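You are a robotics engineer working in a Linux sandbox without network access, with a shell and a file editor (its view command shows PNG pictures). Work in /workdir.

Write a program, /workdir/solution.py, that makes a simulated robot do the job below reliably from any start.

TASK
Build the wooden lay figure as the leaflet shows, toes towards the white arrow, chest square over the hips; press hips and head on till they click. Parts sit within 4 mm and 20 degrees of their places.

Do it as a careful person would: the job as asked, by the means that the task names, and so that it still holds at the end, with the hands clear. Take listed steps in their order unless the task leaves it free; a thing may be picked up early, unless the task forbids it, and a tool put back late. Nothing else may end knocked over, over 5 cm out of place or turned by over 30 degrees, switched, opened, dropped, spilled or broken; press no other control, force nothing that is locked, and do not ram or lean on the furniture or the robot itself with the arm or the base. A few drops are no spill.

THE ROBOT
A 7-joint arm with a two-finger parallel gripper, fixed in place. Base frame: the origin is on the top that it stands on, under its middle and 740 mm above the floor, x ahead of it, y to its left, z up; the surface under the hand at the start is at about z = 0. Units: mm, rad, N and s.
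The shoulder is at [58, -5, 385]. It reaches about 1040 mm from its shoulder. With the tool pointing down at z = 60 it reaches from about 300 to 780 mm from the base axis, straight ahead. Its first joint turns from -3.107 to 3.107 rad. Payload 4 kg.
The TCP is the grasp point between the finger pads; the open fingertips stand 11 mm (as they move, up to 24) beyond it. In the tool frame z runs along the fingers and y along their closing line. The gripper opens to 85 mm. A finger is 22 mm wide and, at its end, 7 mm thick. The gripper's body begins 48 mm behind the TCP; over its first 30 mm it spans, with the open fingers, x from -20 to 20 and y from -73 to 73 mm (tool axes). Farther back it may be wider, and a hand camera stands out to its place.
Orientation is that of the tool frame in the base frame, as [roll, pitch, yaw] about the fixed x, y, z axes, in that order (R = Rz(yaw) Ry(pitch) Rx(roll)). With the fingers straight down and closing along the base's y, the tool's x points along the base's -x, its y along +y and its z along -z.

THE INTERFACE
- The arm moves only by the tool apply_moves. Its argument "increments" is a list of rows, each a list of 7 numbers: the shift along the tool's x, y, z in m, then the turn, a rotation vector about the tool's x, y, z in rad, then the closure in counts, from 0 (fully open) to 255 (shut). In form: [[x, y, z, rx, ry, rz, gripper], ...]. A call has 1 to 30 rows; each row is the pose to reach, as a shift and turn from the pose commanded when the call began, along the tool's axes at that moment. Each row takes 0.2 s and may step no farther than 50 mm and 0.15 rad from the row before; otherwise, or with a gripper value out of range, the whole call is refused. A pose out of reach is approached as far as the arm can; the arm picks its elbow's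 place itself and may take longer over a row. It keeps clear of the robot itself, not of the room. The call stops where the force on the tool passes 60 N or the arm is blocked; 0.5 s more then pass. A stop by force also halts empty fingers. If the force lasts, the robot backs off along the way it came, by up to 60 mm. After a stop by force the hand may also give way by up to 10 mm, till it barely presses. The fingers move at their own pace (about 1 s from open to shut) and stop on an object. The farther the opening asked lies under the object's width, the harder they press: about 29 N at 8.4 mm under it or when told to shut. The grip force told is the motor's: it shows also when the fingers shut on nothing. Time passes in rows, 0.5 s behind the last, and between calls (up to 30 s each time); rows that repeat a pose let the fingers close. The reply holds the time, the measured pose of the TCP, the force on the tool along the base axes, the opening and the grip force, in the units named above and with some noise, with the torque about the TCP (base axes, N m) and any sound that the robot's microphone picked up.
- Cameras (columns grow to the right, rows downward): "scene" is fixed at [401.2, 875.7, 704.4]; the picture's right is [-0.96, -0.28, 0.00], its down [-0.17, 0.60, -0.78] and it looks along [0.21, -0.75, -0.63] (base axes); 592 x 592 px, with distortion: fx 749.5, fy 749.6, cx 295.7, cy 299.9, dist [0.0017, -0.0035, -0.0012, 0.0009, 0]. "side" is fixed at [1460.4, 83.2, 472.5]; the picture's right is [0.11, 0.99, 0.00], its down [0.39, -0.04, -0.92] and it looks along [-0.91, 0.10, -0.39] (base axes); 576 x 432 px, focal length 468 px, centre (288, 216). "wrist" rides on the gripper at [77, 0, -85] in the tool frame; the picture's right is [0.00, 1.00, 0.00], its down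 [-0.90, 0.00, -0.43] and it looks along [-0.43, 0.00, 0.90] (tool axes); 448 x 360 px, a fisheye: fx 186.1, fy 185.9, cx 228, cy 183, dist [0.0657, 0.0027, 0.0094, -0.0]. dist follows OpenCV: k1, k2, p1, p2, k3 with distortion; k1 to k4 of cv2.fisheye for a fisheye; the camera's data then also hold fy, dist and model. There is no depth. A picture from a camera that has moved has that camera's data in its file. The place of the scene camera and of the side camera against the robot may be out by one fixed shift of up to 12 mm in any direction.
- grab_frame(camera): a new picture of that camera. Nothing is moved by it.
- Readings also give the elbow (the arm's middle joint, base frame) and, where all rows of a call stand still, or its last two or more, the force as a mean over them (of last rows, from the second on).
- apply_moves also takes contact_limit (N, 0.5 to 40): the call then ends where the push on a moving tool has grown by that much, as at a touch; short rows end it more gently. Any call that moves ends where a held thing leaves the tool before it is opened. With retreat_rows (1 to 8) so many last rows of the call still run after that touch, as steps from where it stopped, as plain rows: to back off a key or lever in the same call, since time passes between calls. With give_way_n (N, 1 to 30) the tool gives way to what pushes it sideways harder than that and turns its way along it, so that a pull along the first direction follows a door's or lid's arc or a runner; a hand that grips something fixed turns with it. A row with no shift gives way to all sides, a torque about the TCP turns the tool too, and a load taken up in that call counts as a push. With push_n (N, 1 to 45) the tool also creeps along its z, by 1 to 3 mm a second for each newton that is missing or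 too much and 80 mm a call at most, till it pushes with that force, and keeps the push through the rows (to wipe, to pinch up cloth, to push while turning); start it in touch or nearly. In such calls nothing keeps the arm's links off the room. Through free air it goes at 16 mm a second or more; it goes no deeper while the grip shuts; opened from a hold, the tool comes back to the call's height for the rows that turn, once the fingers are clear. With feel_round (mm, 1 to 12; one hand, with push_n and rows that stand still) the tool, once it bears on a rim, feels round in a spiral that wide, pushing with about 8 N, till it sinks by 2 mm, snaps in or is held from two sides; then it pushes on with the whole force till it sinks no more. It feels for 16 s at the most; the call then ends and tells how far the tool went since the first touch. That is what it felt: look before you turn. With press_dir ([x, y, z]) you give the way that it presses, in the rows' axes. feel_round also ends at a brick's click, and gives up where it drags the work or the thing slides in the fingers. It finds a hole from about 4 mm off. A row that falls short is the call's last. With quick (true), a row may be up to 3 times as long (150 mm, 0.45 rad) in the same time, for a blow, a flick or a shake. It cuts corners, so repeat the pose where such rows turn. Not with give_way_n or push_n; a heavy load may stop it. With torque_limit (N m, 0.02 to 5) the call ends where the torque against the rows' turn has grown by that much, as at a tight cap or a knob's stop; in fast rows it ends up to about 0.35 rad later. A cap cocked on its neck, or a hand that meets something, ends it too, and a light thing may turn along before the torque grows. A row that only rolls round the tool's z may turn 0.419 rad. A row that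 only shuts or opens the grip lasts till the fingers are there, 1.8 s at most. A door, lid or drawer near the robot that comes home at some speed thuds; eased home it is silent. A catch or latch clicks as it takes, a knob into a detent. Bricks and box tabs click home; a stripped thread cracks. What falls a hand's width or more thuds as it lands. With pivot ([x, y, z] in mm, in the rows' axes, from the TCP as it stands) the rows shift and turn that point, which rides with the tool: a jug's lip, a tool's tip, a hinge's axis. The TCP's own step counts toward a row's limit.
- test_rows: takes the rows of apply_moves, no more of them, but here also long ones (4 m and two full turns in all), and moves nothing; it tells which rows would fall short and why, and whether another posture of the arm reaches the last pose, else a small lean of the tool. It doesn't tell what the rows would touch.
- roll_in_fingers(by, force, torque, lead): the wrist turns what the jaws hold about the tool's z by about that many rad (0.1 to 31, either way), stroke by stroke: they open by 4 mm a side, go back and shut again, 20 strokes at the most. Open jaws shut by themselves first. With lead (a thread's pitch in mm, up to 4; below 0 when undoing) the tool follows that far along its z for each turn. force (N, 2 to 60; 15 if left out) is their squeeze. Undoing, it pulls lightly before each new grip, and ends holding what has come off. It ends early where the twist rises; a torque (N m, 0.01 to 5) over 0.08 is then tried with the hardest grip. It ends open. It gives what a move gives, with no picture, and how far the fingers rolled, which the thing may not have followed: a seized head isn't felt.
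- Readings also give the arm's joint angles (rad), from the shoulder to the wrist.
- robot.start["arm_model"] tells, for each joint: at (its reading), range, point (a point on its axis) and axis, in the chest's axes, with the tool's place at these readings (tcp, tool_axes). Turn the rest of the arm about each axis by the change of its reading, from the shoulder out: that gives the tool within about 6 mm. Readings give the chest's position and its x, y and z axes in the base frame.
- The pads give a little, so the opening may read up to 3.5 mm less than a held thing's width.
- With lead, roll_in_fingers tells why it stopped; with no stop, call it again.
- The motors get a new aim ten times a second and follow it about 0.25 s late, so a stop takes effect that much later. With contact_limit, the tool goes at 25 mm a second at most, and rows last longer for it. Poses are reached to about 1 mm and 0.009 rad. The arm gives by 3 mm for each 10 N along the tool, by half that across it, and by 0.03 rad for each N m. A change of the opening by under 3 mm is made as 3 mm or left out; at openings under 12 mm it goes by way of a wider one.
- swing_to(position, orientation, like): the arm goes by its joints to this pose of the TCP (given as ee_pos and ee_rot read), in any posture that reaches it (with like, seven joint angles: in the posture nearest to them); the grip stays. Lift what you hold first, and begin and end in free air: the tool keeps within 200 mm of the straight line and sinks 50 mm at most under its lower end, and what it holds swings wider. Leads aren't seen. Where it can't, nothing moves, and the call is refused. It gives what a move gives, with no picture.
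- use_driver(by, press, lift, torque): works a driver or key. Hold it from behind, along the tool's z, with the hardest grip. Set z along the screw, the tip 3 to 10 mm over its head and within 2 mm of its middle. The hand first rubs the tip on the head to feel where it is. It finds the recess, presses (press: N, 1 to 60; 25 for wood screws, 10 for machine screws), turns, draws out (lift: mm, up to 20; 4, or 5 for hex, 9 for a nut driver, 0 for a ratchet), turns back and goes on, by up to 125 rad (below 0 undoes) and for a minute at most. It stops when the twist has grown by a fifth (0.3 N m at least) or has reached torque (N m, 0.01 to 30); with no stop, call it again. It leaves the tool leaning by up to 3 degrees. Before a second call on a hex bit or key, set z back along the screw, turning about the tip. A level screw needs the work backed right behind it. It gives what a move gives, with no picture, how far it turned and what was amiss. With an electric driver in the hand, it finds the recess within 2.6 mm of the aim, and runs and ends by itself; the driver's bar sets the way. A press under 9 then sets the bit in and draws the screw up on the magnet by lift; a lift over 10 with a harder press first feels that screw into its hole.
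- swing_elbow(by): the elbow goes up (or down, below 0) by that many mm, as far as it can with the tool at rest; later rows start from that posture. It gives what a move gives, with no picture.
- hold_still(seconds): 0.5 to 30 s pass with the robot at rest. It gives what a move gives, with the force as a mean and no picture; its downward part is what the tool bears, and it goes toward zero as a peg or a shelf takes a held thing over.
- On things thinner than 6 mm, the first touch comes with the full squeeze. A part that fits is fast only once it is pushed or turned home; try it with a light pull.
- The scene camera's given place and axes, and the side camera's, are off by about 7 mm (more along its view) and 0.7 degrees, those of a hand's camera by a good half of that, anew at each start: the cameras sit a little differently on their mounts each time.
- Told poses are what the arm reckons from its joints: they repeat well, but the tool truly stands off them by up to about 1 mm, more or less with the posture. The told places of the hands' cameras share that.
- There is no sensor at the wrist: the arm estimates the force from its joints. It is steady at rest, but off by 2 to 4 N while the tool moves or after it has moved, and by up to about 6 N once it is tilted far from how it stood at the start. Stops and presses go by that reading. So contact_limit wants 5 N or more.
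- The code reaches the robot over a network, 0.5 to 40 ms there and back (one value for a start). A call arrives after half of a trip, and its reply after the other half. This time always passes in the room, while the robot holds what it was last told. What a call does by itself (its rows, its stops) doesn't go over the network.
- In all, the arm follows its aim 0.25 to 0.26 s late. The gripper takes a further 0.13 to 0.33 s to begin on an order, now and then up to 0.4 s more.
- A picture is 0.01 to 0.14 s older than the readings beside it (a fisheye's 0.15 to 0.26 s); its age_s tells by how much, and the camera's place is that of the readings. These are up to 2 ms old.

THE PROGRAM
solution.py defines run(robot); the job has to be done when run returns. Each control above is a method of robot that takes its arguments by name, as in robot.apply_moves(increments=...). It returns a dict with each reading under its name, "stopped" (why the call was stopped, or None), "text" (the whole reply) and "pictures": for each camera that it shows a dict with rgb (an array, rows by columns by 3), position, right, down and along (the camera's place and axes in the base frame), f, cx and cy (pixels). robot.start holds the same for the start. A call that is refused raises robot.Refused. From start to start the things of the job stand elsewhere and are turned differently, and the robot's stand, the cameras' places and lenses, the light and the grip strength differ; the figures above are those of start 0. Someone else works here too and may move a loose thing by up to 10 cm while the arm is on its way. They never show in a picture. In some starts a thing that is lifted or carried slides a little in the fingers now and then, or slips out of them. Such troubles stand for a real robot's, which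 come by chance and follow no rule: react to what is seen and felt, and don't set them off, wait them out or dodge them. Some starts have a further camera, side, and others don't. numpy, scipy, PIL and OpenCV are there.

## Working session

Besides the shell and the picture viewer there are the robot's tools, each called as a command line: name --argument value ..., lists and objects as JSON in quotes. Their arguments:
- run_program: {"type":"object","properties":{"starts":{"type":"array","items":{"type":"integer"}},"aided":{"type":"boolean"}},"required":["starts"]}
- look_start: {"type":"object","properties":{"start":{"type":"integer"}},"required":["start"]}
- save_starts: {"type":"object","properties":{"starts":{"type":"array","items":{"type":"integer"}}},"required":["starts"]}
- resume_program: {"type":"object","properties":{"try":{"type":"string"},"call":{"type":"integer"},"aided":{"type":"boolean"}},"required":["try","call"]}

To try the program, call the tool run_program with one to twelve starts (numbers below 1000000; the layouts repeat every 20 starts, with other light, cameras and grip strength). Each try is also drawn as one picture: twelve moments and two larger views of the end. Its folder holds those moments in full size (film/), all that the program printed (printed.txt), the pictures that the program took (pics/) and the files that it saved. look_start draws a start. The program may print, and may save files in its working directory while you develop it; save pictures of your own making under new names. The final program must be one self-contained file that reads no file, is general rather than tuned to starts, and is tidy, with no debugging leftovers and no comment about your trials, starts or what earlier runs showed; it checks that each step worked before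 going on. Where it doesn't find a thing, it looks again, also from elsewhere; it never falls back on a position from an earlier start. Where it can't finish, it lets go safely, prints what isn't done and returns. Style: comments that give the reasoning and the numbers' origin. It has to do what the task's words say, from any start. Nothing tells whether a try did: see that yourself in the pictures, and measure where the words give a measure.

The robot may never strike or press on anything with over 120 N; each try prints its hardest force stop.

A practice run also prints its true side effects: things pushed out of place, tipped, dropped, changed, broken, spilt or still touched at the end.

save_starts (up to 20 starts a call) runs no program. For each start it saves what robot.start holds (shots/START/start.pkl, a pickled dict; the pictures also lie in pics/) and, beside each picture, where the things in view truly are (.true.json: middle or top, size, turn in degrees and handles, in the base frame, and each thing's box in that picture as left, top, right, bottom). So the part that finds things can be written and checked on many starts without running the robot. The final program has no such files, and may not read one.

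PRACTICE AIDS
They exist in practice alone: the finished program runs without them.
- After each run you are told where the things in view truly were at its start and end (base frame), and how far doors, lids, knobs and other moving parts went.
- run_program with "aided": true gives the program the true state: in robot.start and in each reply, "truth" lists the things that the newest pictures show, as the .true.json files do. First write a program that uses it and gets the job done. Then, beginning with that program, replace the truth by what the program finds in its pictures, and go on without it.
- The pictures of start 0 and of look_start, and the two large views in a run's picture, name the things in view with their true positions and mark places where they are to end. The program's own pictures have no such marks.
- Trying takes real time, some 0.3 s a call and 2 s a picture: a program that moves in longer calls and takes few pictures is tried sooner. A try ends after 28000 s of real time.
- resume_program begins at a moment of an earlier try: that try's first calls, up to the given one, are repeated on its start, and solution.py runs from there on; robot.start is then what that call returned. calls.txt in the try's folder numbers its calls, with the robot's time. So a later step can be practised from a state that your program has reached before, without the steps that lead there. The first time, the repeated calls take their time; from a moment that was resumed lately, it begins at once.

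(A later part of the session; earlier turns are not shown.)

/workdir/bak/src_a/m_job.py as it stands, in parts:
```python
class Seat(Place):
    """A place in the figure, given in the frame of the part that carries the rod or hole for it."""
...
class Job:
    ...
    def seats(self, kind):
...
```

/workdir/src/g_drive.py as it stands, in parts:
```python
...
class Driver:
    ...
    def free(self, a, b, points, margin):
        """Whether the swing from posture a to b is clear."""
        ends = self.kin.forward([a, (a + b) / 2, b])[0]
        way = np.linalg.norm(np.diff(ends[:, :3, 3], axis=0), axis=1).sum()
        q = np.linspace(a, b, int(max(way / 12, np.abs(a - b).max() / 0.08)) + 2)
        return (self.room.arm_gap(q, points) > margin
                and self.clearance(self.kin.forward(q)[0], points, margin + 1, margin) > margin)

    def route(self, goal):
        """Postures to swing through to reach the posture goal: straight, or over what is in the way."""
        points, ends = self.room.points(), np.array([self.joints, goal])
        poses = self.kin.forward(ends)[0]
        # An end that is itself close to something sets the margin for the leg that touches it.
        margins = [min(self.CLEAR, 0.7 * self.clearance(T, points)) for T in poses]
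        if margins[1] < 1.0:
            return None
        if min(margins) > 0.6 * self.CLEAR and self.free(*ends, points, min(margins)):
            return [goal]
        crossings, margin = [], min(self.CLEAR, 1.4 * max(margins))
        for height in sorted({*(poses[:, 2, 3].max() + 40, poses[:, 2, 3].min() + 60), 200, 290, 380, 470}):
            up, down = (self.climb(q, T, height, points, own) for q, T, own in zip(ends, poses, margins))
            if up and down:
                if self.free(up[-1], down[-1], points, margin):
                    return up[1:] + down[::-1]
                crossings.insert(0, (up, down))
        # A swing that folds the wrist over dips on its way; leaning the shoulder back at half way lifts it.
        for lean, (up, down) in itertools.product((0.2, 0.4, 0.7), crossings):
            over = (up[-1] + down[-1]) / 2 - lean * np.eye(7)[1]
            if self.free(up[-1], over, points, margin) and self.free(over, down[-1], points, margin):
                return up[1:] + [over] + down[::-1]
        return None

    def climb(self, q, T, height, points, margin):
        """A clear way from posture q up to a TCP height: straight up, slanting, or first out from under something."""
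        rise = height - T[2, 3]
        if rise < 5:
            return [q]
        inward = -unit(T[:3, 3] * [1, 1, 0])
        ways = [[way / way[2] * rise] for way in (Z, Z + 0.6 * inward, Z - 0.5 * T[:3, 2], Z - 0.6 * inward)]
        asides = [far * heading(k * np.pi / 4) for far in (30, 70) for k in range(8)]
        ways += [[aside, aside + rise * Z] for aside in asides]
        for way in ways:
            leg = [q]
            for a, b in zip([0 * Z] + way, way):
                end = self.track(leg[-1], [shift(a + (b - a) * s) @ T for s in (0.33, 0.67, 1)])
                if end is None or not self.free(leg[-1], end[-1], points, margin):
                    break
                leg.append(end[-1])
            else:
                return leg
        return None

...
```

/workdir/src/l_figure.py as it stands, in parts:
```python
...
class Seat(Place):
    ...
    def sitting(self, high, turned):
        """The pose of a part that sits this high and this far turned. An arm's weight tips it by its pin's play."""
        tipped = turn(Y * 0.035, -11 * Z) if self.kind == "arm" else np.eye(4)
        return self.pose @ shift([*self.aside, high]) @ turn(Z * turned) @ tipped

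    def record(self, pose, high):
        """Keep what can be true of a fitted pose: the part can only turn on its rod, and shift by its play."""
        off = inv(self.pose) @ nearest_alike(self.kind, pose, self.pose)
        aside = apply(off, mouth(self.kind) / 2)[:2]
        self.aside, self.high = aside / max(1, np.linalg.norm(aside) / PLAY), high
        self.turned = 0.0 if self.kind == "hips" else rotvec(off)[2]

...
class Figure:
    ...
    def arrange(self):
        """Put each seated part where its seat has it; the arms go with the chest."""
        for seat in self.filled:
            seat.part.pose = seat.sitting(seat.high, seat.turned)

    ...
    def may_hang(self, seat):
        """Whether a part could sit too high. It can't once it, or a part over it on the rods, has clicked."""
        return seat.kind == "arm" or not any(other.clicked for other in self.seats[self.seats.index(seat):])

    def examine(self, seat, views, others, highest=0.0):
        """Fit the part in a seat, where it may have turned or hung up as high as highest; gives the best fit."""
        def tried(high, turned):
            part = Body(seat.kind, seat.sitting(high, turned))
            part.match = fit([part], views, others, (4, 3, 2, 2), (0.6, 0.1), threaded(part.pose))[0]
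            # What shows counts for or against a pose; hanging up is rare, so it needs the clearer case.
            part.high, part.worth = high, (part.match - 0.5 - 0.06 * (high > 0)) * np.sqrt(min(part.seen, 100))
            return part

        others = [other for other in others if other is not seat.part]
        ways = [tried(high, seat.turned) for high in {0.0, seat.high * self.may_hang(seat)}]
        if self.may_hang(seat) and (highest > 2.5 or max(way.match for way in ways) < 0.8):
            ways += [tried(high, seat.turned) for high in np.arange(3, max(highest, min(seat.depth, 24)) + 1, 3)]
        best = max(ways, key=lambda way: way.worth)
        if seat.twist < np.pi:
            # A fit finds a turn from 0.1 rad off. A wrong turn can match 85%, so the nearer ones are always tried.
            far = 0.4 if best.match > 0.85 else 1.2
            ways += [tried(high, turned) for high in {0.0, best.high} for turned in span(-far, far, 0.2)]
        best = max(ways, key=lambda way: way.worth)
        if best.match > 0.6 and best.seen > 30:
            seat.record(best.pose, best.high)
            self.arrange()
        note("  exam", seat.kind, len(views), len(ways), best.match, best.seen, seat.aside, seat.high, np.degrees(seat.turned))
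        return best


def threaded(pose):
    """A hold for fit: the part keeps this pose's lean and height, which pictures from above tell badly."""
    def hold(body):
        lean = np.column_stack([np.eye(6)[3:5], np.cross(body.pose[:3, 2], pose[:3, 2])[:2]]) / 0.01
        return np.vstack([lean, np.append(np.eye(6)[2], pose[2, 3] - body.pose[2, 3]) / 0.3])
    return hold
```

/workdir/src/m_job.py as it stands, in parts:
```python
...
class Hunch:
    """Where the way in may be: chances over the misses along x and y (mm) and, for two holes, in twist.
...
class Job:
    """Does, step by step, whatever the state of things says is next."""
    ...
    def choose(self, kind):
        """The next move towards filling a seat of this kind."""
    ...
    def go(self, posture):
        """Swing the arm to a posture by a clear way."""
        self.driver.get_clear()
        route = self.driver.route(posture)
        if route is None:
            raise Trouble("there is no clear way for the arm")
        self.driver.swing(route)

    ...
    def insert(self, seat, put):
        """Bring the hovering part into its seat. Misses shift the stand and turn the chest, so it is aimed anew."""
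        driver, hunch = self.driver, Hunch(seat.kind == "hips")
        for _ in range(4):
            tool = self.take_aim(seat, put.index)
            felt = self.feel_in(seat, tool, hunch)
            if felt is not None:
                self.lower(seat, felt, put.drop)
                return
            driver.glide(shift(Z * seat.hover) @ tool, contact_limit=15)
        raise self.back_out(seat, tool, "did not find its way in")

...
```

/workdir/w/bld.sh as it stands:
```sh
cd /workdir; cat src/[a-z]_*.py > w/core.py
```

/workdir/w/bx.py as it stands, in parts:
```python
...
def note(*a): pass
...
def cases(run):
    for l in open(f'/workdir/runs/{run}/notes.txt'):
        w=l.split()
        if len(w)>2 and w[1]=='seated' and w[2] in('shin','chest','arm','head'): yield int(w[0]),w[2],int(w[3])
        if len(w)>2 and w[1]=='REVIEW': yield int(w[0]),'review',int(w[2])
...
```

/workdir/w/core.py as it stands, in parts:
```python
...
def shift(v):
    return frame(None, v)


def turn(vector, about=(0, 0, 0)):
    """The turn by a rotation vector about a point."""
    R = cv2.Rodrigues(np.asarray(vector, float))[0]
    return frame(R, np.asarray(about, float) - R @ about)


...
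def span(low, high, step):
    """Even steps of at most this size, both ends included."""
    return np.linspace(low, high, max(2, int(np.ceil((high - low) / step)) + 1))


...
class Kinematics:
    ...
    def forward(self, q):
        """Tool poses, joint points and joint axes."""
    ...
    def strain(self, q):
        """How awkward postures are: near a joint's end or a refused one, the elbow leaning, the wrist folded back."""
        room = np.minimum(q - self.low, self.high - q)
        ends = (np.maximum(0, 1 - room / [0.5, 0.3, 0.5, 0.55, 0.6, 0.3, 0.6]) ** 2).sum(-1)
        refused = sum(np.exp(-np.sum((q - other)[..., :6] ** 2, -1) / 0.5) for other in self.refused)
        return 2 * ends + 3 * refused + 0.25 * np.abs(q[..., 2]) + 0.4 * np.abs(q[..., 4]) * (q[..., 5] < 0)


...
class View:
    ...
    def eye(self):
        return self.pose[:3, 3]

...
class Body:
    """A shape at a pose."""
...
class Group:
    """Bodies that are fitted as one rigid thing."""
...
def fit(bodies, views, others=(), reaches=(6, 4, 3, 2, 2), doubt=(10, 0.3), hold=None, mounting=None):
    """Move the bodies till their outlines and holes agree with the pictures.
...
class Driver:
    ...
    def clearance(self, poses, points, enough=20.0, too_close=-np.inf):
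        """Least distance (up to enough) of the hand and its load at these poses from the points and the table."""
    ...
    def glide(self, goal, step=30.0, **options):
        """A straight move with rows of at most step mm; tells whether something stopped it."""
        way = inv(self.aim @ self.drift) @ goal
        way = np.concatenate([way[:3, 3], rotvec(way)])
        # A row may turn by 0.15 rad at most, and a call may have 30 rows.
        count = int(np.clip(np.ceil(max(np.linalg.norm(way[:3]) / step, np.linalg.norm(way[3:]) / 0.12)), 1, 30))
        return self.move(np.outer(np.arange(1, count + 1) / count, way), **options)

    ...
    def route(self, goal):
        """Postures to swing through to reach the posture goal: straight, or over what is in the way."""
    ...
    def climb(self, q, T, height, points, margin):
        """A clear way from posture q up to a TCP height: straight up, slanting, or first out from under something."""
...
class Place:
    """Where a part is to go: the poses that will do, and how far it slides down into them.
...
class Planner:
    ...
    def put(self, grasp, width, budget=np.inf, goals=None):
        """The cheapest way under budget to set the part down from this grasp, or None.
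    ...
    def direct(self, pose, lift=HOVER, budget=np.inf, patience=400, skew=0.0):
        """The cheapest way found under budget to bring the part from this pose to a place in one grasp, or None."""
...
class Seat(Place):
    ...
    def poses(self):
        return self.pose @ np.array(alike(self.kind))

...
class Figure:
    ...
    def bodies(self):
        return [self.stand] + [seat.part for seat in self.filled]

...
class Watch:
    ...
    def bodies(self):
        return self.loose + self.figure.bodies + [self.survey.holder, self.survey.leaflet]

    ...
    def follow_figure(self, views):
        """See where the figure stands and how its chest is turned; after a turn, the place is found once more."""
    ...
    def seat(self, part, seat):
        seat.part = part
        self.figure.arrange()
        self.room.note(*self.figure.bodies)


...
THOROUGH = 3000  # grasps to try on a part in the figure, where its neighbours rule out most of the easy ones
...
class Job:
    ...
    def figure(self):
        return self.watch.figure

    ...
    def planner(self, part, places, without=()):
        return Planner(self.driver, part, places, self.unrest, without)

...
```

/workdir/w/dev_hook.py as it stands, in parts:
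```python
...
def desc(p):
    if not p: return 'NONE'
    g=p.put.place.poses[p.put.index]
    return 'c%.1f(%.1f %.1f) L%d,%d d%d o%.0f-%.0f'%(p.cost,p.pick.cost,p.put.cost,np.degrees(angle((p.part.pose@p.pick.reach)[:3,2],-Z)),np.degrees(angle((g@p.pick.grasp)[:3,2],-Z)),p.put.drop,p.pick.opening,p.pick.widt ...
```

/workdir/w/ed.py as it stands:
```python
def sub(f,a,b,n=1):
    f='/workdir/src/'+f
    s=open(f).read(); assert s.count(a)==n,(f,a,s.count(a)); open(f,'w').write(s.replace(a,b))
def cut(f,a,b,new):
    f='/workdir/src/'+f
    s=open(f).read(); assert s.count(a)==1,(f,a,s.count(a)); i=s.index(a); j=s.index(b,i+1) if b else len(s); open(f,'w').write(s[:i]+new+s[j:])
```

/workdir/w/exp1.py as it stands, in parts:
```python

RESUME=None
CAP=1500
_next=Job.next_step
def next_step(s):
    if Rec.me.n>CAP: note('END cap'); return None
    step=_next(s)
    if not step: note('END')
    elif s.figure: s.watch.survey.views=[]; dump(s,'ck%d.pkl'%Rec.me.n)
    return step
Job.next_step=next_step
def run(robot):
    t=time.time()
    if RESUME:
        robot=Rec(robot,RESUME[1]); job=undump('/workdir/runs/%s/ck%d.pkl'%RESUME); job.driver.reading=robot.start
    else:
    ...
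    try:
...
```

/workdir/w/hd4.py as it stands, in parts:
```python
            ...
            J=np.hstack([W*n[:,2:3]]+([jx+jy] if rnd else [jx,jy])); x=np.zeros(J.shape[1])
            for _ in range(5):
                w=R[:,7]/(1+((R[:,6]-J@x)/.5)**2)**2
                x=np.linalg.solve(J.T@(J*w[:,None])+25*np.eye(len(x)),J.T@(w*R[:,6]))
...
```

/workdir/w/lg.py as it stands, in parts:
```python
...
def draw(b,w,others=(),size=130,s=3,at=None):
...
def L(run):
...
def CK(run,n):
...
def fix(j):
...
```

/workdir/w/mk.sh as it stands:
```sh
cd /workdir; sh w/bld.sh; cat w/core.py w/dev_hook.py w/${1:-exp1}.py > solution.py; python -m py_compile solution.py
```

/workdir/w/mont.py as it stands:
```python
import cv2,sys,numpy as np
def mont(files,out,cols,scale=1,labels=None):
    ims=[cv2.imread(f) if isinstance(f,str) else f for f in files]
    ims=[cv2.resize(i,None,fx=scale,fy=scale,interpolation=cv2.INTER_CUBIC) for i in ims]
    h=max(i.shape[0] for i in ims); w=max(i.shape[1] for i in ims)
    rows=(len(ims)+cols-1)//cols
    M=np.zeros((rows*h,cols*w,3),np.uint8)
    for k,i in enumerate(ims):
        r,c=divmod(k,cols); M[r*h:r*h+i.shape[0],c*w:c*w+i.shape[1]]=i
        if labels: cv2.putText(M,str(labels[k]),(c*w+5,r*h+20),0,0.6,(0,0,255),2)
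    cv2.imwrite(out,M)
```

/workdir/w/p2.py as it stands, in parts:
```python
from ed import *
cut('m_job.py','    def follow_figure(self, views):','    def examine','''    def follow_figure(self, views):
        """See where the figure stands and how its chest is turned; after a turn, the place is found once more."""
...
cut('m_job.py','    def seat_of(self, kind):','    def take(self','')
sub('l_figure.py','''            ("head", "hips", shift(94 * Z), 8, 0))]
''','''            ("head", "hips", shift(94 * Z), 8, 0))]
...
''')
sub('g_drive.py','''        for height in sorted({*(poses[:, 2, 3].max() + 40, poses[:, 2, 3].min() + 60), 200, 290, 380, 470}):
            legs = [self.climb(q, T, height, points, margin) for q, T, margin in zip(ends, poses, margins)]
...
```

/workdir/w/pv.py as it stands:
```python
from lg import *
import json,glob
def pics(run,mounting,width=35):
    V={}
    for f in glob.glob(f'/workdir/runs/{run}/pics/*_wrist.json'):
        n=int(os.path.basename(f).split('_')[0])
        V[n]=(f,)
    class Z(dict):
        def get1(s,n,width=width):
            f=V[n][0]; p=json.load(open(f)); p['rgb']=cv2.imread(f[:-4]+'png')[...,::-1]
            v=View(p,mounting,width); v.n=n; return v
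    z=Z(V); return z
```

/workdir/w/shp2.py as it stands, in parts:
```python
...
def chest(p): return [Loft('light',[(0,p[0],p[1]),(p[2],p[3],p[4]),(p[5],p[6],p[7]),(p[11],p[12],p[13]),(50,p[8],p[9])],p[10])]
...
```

```bash
cd /workdir/w; export OMP_NUM_THREADS=1 OPENBLAS_NUM_THREADS=1; cat > p3.py <<'E'
from ed import *
cut('l_figure.py','    def examine(self, seat','def threaded','''    def examine(self, seat, views, others, highest=0.0):
        """Fit the part in a seat, where it may have turned or hung up as high as highest; gives the best fit."""
        def tried(high, turned, riders=()):
            pose = seat.sitting(high, turned)
            way = Group([Body(seat.kind, pose)] + [Body(arm.kind, pose @ inv(seat.part.pose) @ arm.pose) for arm in riders])
            rest = [other for other in others if other is not seat.part and other not in riders]
            way.match = fit([way], views, rest + way.bodies, (4, 3, 2, 2), (0.6, 0.1), threaded(pose))[0]
            # What shows counts for or against a pose; hanging up is rare, so it needs the clearer case.
            way.high, way.worth = high, (way.match - 0.5 - 0.06 * (high > 0)) * np.sqrt(min(way.seen, 100))
            return way

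        ways = [tried(high, seat.turned) for high in {0.0, seat.high * self.may_hang(seat)}]
        if self.may_hang(seat) and (highest > 2.5 or max(way.match for way in ways) < 0.8):
            ways += [tried(high, seat.turned) for high in np.arange(3, max(highest, min(seat.depth, 24)) + 1, 3)]
        best = max(ways, key=lambda way: way.worth)
        if seat.twist < np.pi:
            # A fit finds a turn from 0.1 rad off. A wrong turn can match 85%, so the nearer ones are always tried.
            far = 0.4 if best.match > 0.85 else 1.2
            # The arms hide the chest's shoulders, but they show its turn better than it does itself.
            arms = [other.part for other in self.filled if other.carrier == seat.kind]
            best = max((tried(high, turned, arms) for high in {0.0, best.high}
                        for turned in (seat.turned, *span(-far, far, 0.2))), key=lambda way: way.worth)
        if best.match > 0.6 and best.seen > 30:
            seat.record(best.pose, best.high)
            self.arrange()
        note("  exam", seat.kind, len(views), best.match, best.seen, seat.aside, seat.high, np.degrees(seat.turned))
        return best


''')
E
python p3.py; sh bld.sh; sed -i "s/w\[2\] in('shin','chest','arm','head')/w[2] in('arm','head')/" bx.py; (timeout 570 python bx.py 027 025_start106 > o1.txt 2>&1 &) ; timeout 570 python bx.py 018_start95 018_start93 018_start88 018_start80 > o2.txt 2>&1; cat o1.txt o2.txt
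```

```text
start106 590 arm st-0 ch-0 ar+0 | st-0 ch-2 ar+2 | st-0 ch+6 ar-1 5s
start106 701 arm st-1 ch+0 ar-2 | st-1 ch+2 ar-4 | st-1 ch+0 ar-2 6s
start106 766 head st-0 ch+0 | st-0 ch+0 | st-0 ch+0 5s
start106 794 review st-0 ch+0 sh-0 sh-0 ar+0 ar-1 | st-0 ch-3 sh-0 sh-3 ar+0 ar-1 | st-0 ch-23 sh-0 sh-0 ar+28 ar+13 24s
start114 490 arm st-0 ch-2 ar-1 | st-0 ch+1 ar-2 | st-0 ch+5 ar-2 3s
start114 689 arm st+0 ch-0 ar+1 | st+0 ch-2 ar+1 | st+0 ch+0 ar-0 3s
start114 786 head st+0 ch-1 | st+0 ch-1 | st+0 ch-1 4s
start114 822 review st-0 ch+0 sh-1 sh+0 ar-1 ar+3 | st-0 ch+0 sh-0 sh-0 ar-1 ar+3 | st-0 ch+10 sh-1 sh+0 ar-4 ar-0 31s
start115 481 arm st+0 ch-0 ar-1 | st+0 ch+2 ar-2 | st+0 ch-6 ar+2 3s
start115 529 arm st+0 ch+0 ar+0 | st+0 ch+2 ar-0 | st+0 ch-0 ar+1 3s
start115 653 arm st+0 ch-0 ar-2 | st+0 ch-2 ar-1 | st+0 ch+1 ar-3 4s
start115 714 head st+0 ch-0 | st+0 ch-0 | st+0 ch-0 4s
start115 743 review st+0 ch-1 sh+1 sh-0 ar+0 ar-1 | st+0 ch-3 sh+2 sh-0 ar+0 ar+0 | st+0 ch-7 sh+1 sh-0 ar+1 ar+2 25s
start117 730 arm st-1 ch+1 ar-2 | st-1 ch-1 ar+1 | st-1 ch-6 ar+0 3s
start117 830 arm st+0 ch+1 ar+0 | st+0 ch-1 ar+1 | st+0 ch+0 ar+1 3s
start117 911 arm st-0 ch+1 ar+1 | st-0 ch+2 ar-2 | st-0 ch+2 ar-1 4s
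start117 981 head st-0 ch+1 | st-0 ch+1 | st-0 ch+1 4s
start117 1009 review st-1 ch+1 sh+0 sh+1 ar-1 ar-1 | st-1 ch+1 sh-2 sh+2 ar-1 ar-0 | st-1 ch+24 sh+0 sh+0 ar-19 ar-24 25s
start117 1009 review st-1 ch+2 sh+0 sh+0 ar-1 ar-1 | st-1 ch+2 sh-2 sh+0 ar-1 ar-1 | st-1 ch+1 sh-2 sh+1 ar-1 ar-1 22s
start80 462 review st-0 sh+2 sh+1 | st+0 sh+2 sh+0 | st-0 sh+2 sh-1 7s
start80 592 arm st-0 ch-0 ar+0 | st-0 ch+2 ar-1 | st-0 ch-9 ar+5 6s
start80 641 arm st+0 ch+1 ar+1 | st+0 ch+2 ar-0 | st+0 ch-2 ar+2 4s
start80 701 head st-0 ch+1 | st-0 ch+1 | st-0 ch+1 5s
start80 726 review st+0 ch+1 sh+0 sh-0 ar+0 ar-1 | st+0 ch+3 sh+0 sh-0 ar-0 ar-1 | st+0 ch+8 sh+0 sh-0 ar-1 ar-2 27s
start88 575 arm st-0 ch-2 ar+0 | st-0 ch+0 ar-1 | st-0 ch-10 ar+3 3s
start88 823 arm st-1 ch-1 ar-0 | st-1 ch+1 ar-2 | st-1 ch-5 ar+2 4s
start88 906 head st-0 ch-1 | st+0 ch-0 | st+0 ch-0 4s
start88 937 review st-0 ch-1 sh+1 sh+0 ar-2 ar+1 | st-0 ch-3 sh+1 sh-1 ar-2 ar+1 | st-0 ch+22 sh+1 sh-1 ar+nan ar-21 22s
start88 967 arm st-0 ch+1 ar+1 | st-0 ch-2 ar+2 | st-0 ch-8 ar+4 4s
start88 993 review st-0 ch-0 sh+0 sh-1 ar-2 ar+3 | st-0 ch+3 sh+0 sh-1 ar-2 ar+1 | st-0 ch+22 sh-1 sh-4 ar-19 ar-24 24s
start93 582 arm st+1 ch-2 ar+1 | st+1 ch-4 ar+2 | st+1 ch-10 ar+3 3s
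start93 642 arm st-0 ch+1 ar-3 | st+0 ch+3 ar-3 | st+0 ch-0 ar-2 3s
start93 729 arm st-0 ch+1 ar-1 | st-0 ch-1 ar+0 | st-0 ch+2 ar-0 5s
start93 788 head st+0 ch+1 | st-0 ch+1 | st+0 ch+1 3s
start93 813 review st+0 ch+1 sh+1 sh-1 ar-1 ar+0 | st+0 ch-2 sh+1 sh-1 ar-1 ar+1 | st+0 ch-5 sh+0 sh+0 ar+0 ar+1 25s
start95 604 arm st-0 ch-0 ar+0 | st-0 ch-3 ar+1 | st-0 ch-8 ar+4 3s
start95 684 arm st+0 ch-1 ar-1 | st+0 ch+1 ar-2 | st+0 ch-1 ar-2 4s
start95 765 arm st+0 ch-1 ar+0 | st-0 ch-3 ar+1 | st-0 ch-1 ar+0 4s
start95 830 head st-0 ch-1 | st-0 ch-1 | st-0 ch-1 4s
```

```bash
cd /workdir/w; export OMP_NUM_THREADS=1 OPENBLAS_NUM_THREADS=1; pkill -f bx.py; cat > p3.py <<'E'
from ed import *
cut('l_figure.py','    def examine(self, seat','def threaded','''    def examine(self, seat, views, others, highest=0.0):
        """Fit the part in a seat, where it may have turned or hung up as high as highest; gives the best fit."""
        riders = [other.part for other in self.filled if other.carrier == seat.kind == "chest"]
        others = [other for other in others if other is not seat.part and other not in riders]

        def tried(high, turned):
            part = Body(seat.kind, seat.sitting(high, turned))
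            arms = [Body(arm.kind, part.pose @ inv(seat.part.pose) @ arm.pose) for arm in riders]
            part.match = fit([part], views, others + arms, (4, 3, 2, 2), (0.6, 0.1), threaded(part.pose))[0]
            # What shows counts for or against a pose; hanging up is rare, so it needs the clearer case.
            part.high, part.worth = high, (part.match - 0.5 - 0.06 * (high > 0)) * np.sqrt(min(part.seen, 100))
            return part

        ways = [tried(high, seat.turned) for high in {0.0, seat.high * self.may_hang(seat)}]
        if self.may_hang(seat) and (highest > 2.5 or max(way.match for way in ways) < 0.8):
            ways += [tried(high, seat.turned) for high in np.arange(3, max(highest, min(seat.depth, 24)) + 1, 3)]
        best = max(ways, key=lambda way: way.worth)
        if seat.twist < np.pi:
            # A fit finds a turn from 0.1 rad off. A wrong turn can match 85%, so the nearer ones are always tried.
            far = 0.4 if best.match > 0.85 else 1.2
            ways += [tried(high, turned) for high in {0.0, best.high} for turned in span(-far, far, 0.2)]
        best = max(ways, key=lambda way: way.worth)
        if best.match > 0.6 and best.seen > 30:
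            seat.record(best.pose, best.high)
            self.arrange()
        note("  exam", seat.kind, len(views), len(ways), best.match, best.seen, seat.aside, seat.high, np.degrees(seat.turned))
        return best


''')
E
python p3.py; sh bld.sh; (timeout 570 python bx.py 027 025_start106 > o3.txt 2>&1 &) ; timeout 570 python bx.py 018_start95 018_start93 018_start88 018_start80 > o2.txt 2>&1; cat o3.txt o2.txt
```

```text
start106 590 arm st-0 ch+0 ar+1 | st-0 ch+0 ar+1 | st-0 ch+0 ar+2 2s
start106 701 arm st-1 ch+1 ar-4 | st-1 ch+1 ar-3 | st-1 ch+1 ar-3 3s
start106 766 head st-0 ch-0 | st-0 ch-0 | st-0 ch-0 2s
start106 794 review st-0 ch+0 sh-0 sh+3 ar+0 ar-0 | st-0 ch+0 sh-0 sh-0 ar+0 ar-0 | st-0 ch+0 sh-0 sh-3 ar+0 ar-1 16s
start114 490 arm st-0 ch+0 ar-2 | st-0 ch+1 ar-2 | st-0 ch+1 ar-0 3s
start114 689 arm st+0 ch+0 ar-0 | st+0 ch+0 ar-0 | st+0 ch-0 ar-0 2s
start114 786 head st+0 ch-1 | st+0 ch-1 | st+0 ch-1 2s
start114 822 review st-0 ch+1 sh-0 sh+0 ar-1 ar+2 | st-0 ch+1 sh-0 sh+0 ar-1 ar+2 | st-0 ch+0 sh-1 sh-0 ar-1 ar+2 19s
start115 481 arm st+0 ch+0 ar-1 | st+0 ch+0 ar-2 | st+0 ch-0 ar-1 3s
start115 529 arm st+0 ch-0 ar+1 | st+0 ch-0 ar+1 | st+0 ch-0 ar-0 3s
start115 653 arm st+0 ch+0 ar-3 | st+0 ch+0 ar-2 | st+0 ch+0 ar-3 3s
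start115 714 head st+0 ch+1 | st-0 ch+1 | st-0 ch+1 2s
start115 743 review st+0 ch-0 sh+2 sh-0 ar-0 ar-1 | st+0 ch-0 sh+2 sh-0 ar-0 ar+0 | st+0 ch-0 sh+2 sh+0 ar-0 ar+0 17s
start117 730 arm st-1 ch+1 ar-1 | st-1 ch+0 ar-1 | st-1 ch+1 ar-2 3s
start117 830 arm st+0 ch+0 ar+1 | st+0 ch+0 ar+1 | st+0 ch+0 ar+1 3s
start117 911 arm st-0 ch-0 ar+1 | st-0 ch+0 ar+0 | st-0 ch+1 ar+0 3s
start117 981 head st-0 ch-1 | st-0 ch-1 | st-0 ch-1 2s
start117 1009 review st-1 ch+1 sh+1 sh+0 ar-0 ar-1 | st-1 ch+1 sh+0 sh+0 ar-1 ar-1 | st-1 ch+1 sh-0 sh+1 ar-1 ar-1 17s
start80 462 review st-0 sh+2 sh+1 | st+0 sh+2 sh+0 | st-0 sh+2 sh-1 4s
start80 592 arm st-0 ch-1 ar+0 | st-0 ch-0 ar+0 | st-0 ch-0 ar+0 3s
start80 641 arm st+0 ch+0 ar+1 | st+0 ch+0 ar+1 | st+0 ch+0 ar+1 3s
start80 701 head st-0 ch+1 | st-0 ch+1 | st-0 ch+1 3s
start80 726 review st+0 ch+0 sh+0 sh-1 ar+0 ar-1 | st+0 ch+0 sh+0 sh-0 ar+0 ar-1 | st+0 ch+0 sh+0 sh-1 ar+0 ar-1 15s
start88 575 arm st-0 ch-0 ar-1 | st-0 ch-0 ar-1 | st-0 ch-1 ar+0 3s
start88 823 arm st-1 ch-0 ar+1 | st-1 ch-0 ar-0 | st-1 ch-3 ar+1 3s
start88 906 head st-0 ch-1 | st+0 ch-1 | st+0 ch-1 3s
start88 937 review st-0 ch-1 sh+1 sh+0 ar-2 ar+1 | st-0 ch-1 sh+1 sh+0 ar-2 ar+1 | st-0 ch-0 sh+1 sh-1 ar-2 ar+1 16s
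start88 967 arm st-0 ch-0 ar+1 | st-0 ch-0 ar+1 | st-0 ch-1 ar+3 3s
start88 993 review st-0 ch-0 sh+0 sh-4 ar-2 ar+3 | st-0 ch-0 sh+0 sh-1 ar-2 ar+2 | st-0 ch+0 sh+0 sh-4 ar-2 ar+1 17s
start93 582 arm st+1 ch-0 ar+0 | st+1 ch-1 ar+1 | st+1 ch-1 ar+1 2s
start93 642 arm st-0 ch-0 ar-2 | st+0 ch-0 ar-2 | st+0 ch-0 ar-2 3s
start93 729 arm st-0 ch+0 ar+0 | st-0 ch+0 ar-0 | st-0 ch+0 ar+0 3s
start93 788 head st+0 ch-1 | st+0 ch+0 | st+0 ch+0 2s
start93 813 review st+0 ch+1 sh+1 sh-1 ar-1 ar+0 | st+0 ch+1 sh+1 sh-0 ar-1 ar+1 | st+0 ch+1 sh+1 sh+0 ar-1 ar+0 15s
start95 604 arm st-0 ch+0 ar+1 | st-0 ch+0 ar+1 | st-0 ch+0 ar+1 2s
start95 684 arm st+0 ch-1 ar-1 | st+0 ch-1 ar-2 | st+0 ch-1 ar-1 3s
start95 765 arm st+0 ch-1 ar-0 | st-0 ch-0 ar-0 | st-0 ch-1 ar+0 3s
start95 830 head st-0 ch+1 | st-0 ch+1 | st-0 ch+1 2s
start95 858 review st-0 ch+1 sh+0 sh-0 ar+2 ar-2 | st-0 ch+1 sh+0 sh+2 ar+2 ar-2 | st-0 ch+2 sh+0 sh+2 ar+2 ar-2 17s
```

```bash
cd /workdir/w; export OMP_NUM_THREADS=1 OPENBLAS_NUM_THREADS=1; ls ../runs/026_start114/pics/*wrist.png | sed 's/.*\///;s/_.*//' | sort -n | tail -32 | tr '\n' ' '; echo; awk '{printf "%s:%s ", $1, substr($4,1,2)}' ../runs/026_start114/calls.txt | tail -c 1100
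```

```text
561 566 579 583 586 589 596 604 607 610 613 621 624 627 633 637 640 643 650 657 660 663 666 688 691 694 700 708 715 720 727 732 
 529:sw 530:ho 531:gr 532:sw 533:ap 534:ho 535:gr 536:ap 537:ho 538:gr 539:ap 540:ho 541:gr 542:ap 543:ap 544:ap 545:ho 546:ap 547:ho 548:gr 549:sw 550:sw 551:sw 552:sw 553:ap 554:ho 555:gr 556:ap 557:ho 558:gr 559:ap 560:ho 561:gr 562:ap 563:ho 564:gr 565:ap 566:ap 567:ap 568:ap 569:ap 570:ap 571:ho 572:gr 573:ap 574:ho 575:gr 576:ap 577:ho 578:gr 579:ap 580:sw 581:sw 582:ho 583:gr 584:sw 585:ap 586:ho 587:gr 588:ap 589:ho 590:gr 591:ap 592:ho 593:gr 594:ap 595:ap 596:ap 597:ho 598:ap 599:ho 600:gr 601:sw 602:sw 603:sw 604:sw 605:ap 606:ho 607:gr 608:ap 609:ho 610:gr 611:ap 612:ho 613:gr 614:ap 615:ho 616:gr 617:ap 618:ap 619:ap 620:ap 621:ap 622:ap 623:ap 624:ap 625:ap 626:ap 627:ap 628:ap 629:ap 630:ap 631:ap 632:ap 633:ap 634:ap 635:ap 636:ho 637:gr 638:ap 639:ho 640:gr 641:ap 642:ho 643:gr 644:sw 645:sw 646:sw 647:sw 648:ho 649:gr 650:sw 651:sw 652:sw 653:sw 654:sw 655:ho 656:gr 657:sw 658:sw 659:sw 660:sw 661:sw 662:ho 663:gr 664:sw 665:sw 666:sw 667:ho 668:gr 669:sw 670:sw 671:sw 672:sw 673:sw 674:ho 675:gr 676:sw 677:sw 678:sw 679:ho 680:gr 681:ap 682:ap 683:ap 684:sw 685:sw 
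```

```bash
cd /workdir/w; export OMP_NUM_THREADS=1 OPENBLAS_NUM_THREADS=1; cat > t3.py <<'E'
from pv import *
os.chdir('/tmp'); import lg
lg.note=lambda *a: print(*[np.round(x,2) if isinstance(x,(float,np.ndarray,np.floating)) else x for x in a])
j=fix(L('027_start114')['job']); w=j.watch; f=j.figure
P=pics('026_start114',j.driver.mountings['wrist'],35)
views=[P.get1(n) for n in (700,708,715,720,727,732)]
for _ in range(2):
    w.follow_figure(views); [w.examine(s,views) for s in f.filled if s.kind in('arm',)]
ims=[draw(f.bodies[1:],v,f.bodies,size=170,s=2.5,at=f.chest.part.middle) for v in views[:4]]
cv2.imwrite('/workdir/w/a.png',np.hstack(ims))
E
python t3.py
```

```text
 follow 11 6 0.83 3230.0 [ 0.47 -0.06  0.08] [-0.06 -0.13  1.07]
 follow 8 6 0.86 2064.0 [ 0.46 -0.01 -0.33] [ 0.   -0.03  0.43]
  exam chest 6 14 0.79 155.0 [0.3  0.13] 0.0 3.31
  exam arm 6 6 0.9 510.0 [-0.32 -0.02] 0.0 -7.42
  exam arm 6 14 0.86 503.0 [ 0.01 -0.5 ] 0.0 -0.69
 follow 11 6 0.84 3215.0 [0.05 0.05 0.07] [-0.01 -0.09 -0.11]
 follow 8 6 0.86 2065.0 [-0.01  0.05 -0.41] [ 0.01 -0.02  0.33]
  exam chest 6 14 0.79 152.0 [0.28 0.23] 0.0 3.96
  exam arm 6 6 0.89 510.0 [-0.36 -0.09] 0.0 -8.19
  exam arm 6 14 0.86 502.0 [ 0.01 -0.5 ] 0.0 -1.36
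```

View /workdir/w/a.png

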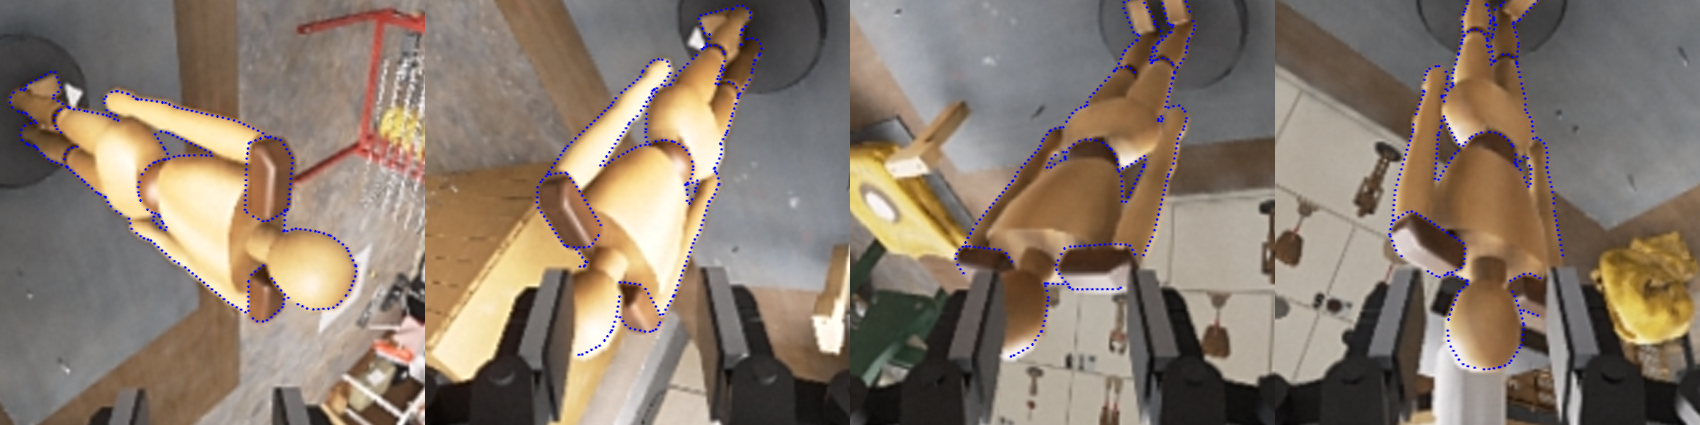

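```bash
cd /workdir/w; export OMP_NUM_THREADS=1 OPENBLAS_NUM_THREADS=1; cat > t2.py <<'E'
from lg import *
import glob
os.chdir('/tmp')
def why(d,goal):
    points=d.room.points(); ends=np.array([d.joints,goal]); poses=d.kin.forward(ends)[0]
    margins=[min(d.CLEAR,0.7*d.clearance(T,points)) for T in poses]
    return np.round(margins,1).tolist(),[[l and len(l) for l in [d.climb(q,T,height,points,m) for q,T,m in zip(ends,poses,margins)]] for height in sorted({*(poses[:, 2, 3].max() + 40, poses[:, 2, 3].min() + 60), 200, 290, 380, 470})]
for run in sys.argv[1:]:
    D=L(run); j=fix(D['job']); d=j.driver; out=[]
    ns=sorted(D['V'])[-2:]
    for seat in j.figure.seats:
        if seat.twist<3 and seat.part:
            keep=seat.turned; seat.turned=-0.14; j.figure.arrange(); j.room.note(*j.figure.bodies)
            for n in ns:
                d.reading=dict(D['R'][n-1]); 
                t=time.time(); p=j.planner(seat.part,[Place([seat.sitting(0,0)],hover=0)]).direct(seat.part.pose,0,patience=THOROUGH)
                r=None
                if p:
                    d.reading=dict(d.reading,gripper_width=p.pick.opening); r=d.route(p.pick.posture)
                out.append('%s %s'%(seat.kind[:2],(len(r) if r else 'NOROUTE %s %s %s'%(desc(p),*why(d,p.pick.posture))) if p else 'NOPLAN'))
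            seat.turned=keep; j.figure.arrange(); j.room.note(*j.figure.bodies)
    print(run,' | '.join(out),flush=True)
E
(python t2.py 027_start114 027_start117 027_start115 025_start103 025_start106 018_start80 018_start83 018_start84 > o3.txt 2>&1 &); python t2.py 018_start85 018_start86 018_start88 018_start89 018_start91 018_start93 018_start95 018_start96 2>&1; sleep 10; cat o3.txt
```

```text
018_start85 sh 3 | sh 3 | sh 2 | sh 1 | ch 2 | ch 3 | ar 2 | ar 1 | ar 3 | ar 3
018_start86 sh 2 | sh 3 | sh 3 | sh 4 | ch 3 | ch 3 | ar 3 | ar 3 | ar 2 | ar 3
018_start88 sh 3 | sh 3 | sh 2 | sh 4 | ch 3 | ch 3 | ar 3 | ar 3 | ar 3 | ar 3
018_start89 sh 2 | sh 3 | sh 4 | sh 4 | ch 3 | ch 3 | ar 3 | ar 3 | ar 2 | ar 3
018_start91 sh 2 | sh 3 | sh 2 | sh 3 | ch 3 | ch 3 | ar 3 | ar 3 | ar 2 | ar 3
018_start93 sh 4 | sh 4 | sh 2 | sh 1 | ch 3 | ch 3 | ar 2 | ar 3 | ar 3 | ar 3
018_start95 sh 2 | sh 3 | sh 3 | sh 3 | ch 1 | ch 1 | ar 3 | ar 3 | ar 3 | ar 3
018_start96 sh 2 | sh 3 | sh 2 | sh 3 | ch 3 | ch 3 | ar 3 | ar 3 | ar 2 | ar 3
027_start114 sh 3 | sh NOROUTE c0.9(0.5 0.4) L59,60 d0 o30-18 [10.0, 10.0] [[2, 2], [2, 2], [3, 2], [None, 2], [None, 2], [None, 2]] | sh 5 | sh 5 | ch 4 | ch 4 | ar 4 | ar 4 | ar 3 | ar NOROUTE c1.2(0.9 0.3) L39,39 d0 o24-12 [10.0, 7.2] [[2, 1], [3, 1], [None, 2], [None, 2], [None, 2], [None, 2]]
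027_start117 sh 2 | sh 3 | sh 4 | sh 4 | ch 3 | ch 3 | ar 3 | ar 3 | ar 2 | ar 3
027_start115 sh 2 | sh 3 | sh 2 | sh 3 | ch 3 | ch 3 | ar 3 | ar 3 | ar 3 | ar 3
025_start103 sh 2 | sh 3 | sh 2 | sh 3 | ch 3 | ch 3 | ar 3 | ar 3 | ar 2 | ar 3
025_start106 sh 2 | sh 3 | sh 4 | sh 5 | ch 3 | ch 3 | ar 3 | ar 3 | ar 2 | ar 3
018_start80 sh 4 | sh 4 | sh 2 | sh 1 | ch 3 | ch 3 | ar 2 | ar 3 | ar 3 | ar 3
018_start83 sh 2 | sh 3 | sh 4 | sh 4 | ch 3 | ch 3 | ar 3 | ar 3 | ar 2 | ar 3
```

```bash
cd /workdir/w; export OMP_NUM_THREADS=1 OPENBLAS_NUM_THREADS=1; cat > p4.py <<'E'
from ed import *
cut('g_drive.py','        crossings, margin = [], ','    def climb','''        ups, downs, margin = [[ends[0]]], [[goal]], min(self.CLEAR, 1.4 * max(margins))
        for height in sorted({*(poses[:, 2, 3].max() + 40, poses[:, 2, 3].min() + 60), 200, 290, 380, 470}):
            up, down = (self.climb(q, T, height, points, own) for q, T, own in zip(ends, poses, margins))
            if up and down and self.free(up[-1], down[-1], points, margin):
                return up[1:] + down[::-1]
            ups.append(up or ups[-1]), downs.append(down or downs[-1])
        # A swing that folds the wrist over dips on its way; leaning the shoulder back at half way lifts it.
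        for _ in range(detours):
            up, down = (legs[self.random.integers(len(legs))] for legs in (ups, downs))
            over = (up[-1] + down[-1]) / 2 + self.random.normal(-0.4 * np.eye(7)[1], 0.3)
            if self.kin.strain(over) < 2 and all(self.free(leg[-1], over, points, margin) for leg in (up, down)):
                return up[1:] + [over] + down[::-1]
        return None

''')
sub('g_drive.py','''    def route(self, goal):
        """Postures to swing through to reach the posture goal: straight, or over what is in the way."""
''','''    def route(self, goal, detours=0):
        """Postures to swing through to reach the posture goal: straight, or over what is in the way.

        Failing that, so many detours by way of a random posture are tried.
        """
''')
sub('m_job.py','route = self.driver.route(posture)','route = self.driver.route(posture, detours=300)')
E
python p4.py; sh bld.sh; sed -i 's/r=d.route(p.pick.posture)/t=time.time(); r=d.route(p.pick.posture,300); print(round(time.time()-t,1),end=" ")/' t2.py; python t2.py 027_start114; cat > t1.py <<'E'
from lg import *
os.chdir('/tmp')
j0=fix(CK('027_start114',520)); j=fix(CK('027_start114',544))
p=j0.choose('arm'); d=j.driver
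for i in range(5):
    t=time.time(); r=d.route(p.put.posture,300); print(round(time.time()-t,1),r and d.kin.forward(r)[0][:,:3,3].round().tolist())
E
python t1.py
```

```text
0.3 1.4 1.2 1.8 0.5 1.2 0.3 1.5 0.4 1.6 027_start114 sh 3 | sh 5 | sh 4 | sh 3 | ch 4 | ch 5 | ar 4 | ar 5 | ar 3 | ar 4
0.7 [[519.0, 330.0, 403.0], [506.0, 262.0, 447.0], [410.0, 277.0, 403.0], [430.0, 290.0, 364.0]]
0.7 [[519.0, 331.0, 290.0], [588.0, 307.0, 476.0], [430.0, 290.0, 364.0]]
0.7 [[519.0, 331.0, 290.0], [371.0, 457.0, 475.0], [430.0, 290.0, 364.0]]
0.8 [[518.0, 331.0, 131.0], [895.0, 202.0, 491.0], [430.0, 290.0, 364.0]]
0.7 [[519.0, 331.0, 290.0], [608.0, 318.0, 548.0], [430.0, 290.0, 364.0]]
```

```bash
cd /workdir/w; export OMP_NUM_THREADS=1 OPENBLAS_NUM_THREADS=1; python - <<'E'
from ed import *
sub('m_job.py','''        for _ in range(4):
            tool = self.take_aim''','''        for _ in range(5):
            tool = self.take_aim''')
E
cat > exp4.py <<'E'

# fault injection: twisted shins, missed shoulder holes, and mending put off till the head is on
_lower=Job.lower
def lower(s,seat,tool,drop):
    if seat.kind in('shin',) and not seat.mended:
        sign=1 if seat.local[0,3]>0 else -1
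        tool=turn(Z*0.3*sign,seat.pose[:3,3])@tool
        s.driver.glide(shift(Z*(s.driver.tool[2,3]-tool[2,3]))@tool); note('INJECT shin')
    _lower(s,seat,tool,drop)
Job.lower=lower
_feel=Job.feel_in
def feel_in(s,seat,tool,hunch):
    hunch.rounds=getattr(hunch,'rounds',0)+1
    if seat.kind=='arm' and hunch.rounds<3:
        note('INJECT miss'); return _feel(s,seat,shift(seat.pose[:3,1]*4)@tool,Hunch(False))
    return _feel(s,seat,tool,hunch)
Job.feel_in=feel_in
_well=Seat.sits_well
def sits_well(s):
    f=s.figure
    if not all(x.part for x in f.seats) and (s is f.seats[1] or (s is f.chest and len(f.filled)>7)): return True
    return _well(s)
Seat.sits_well=sits_well
E
cat exp1.py >> exp4.py; sh mk.sh exp4
```

```text
(no output)
```

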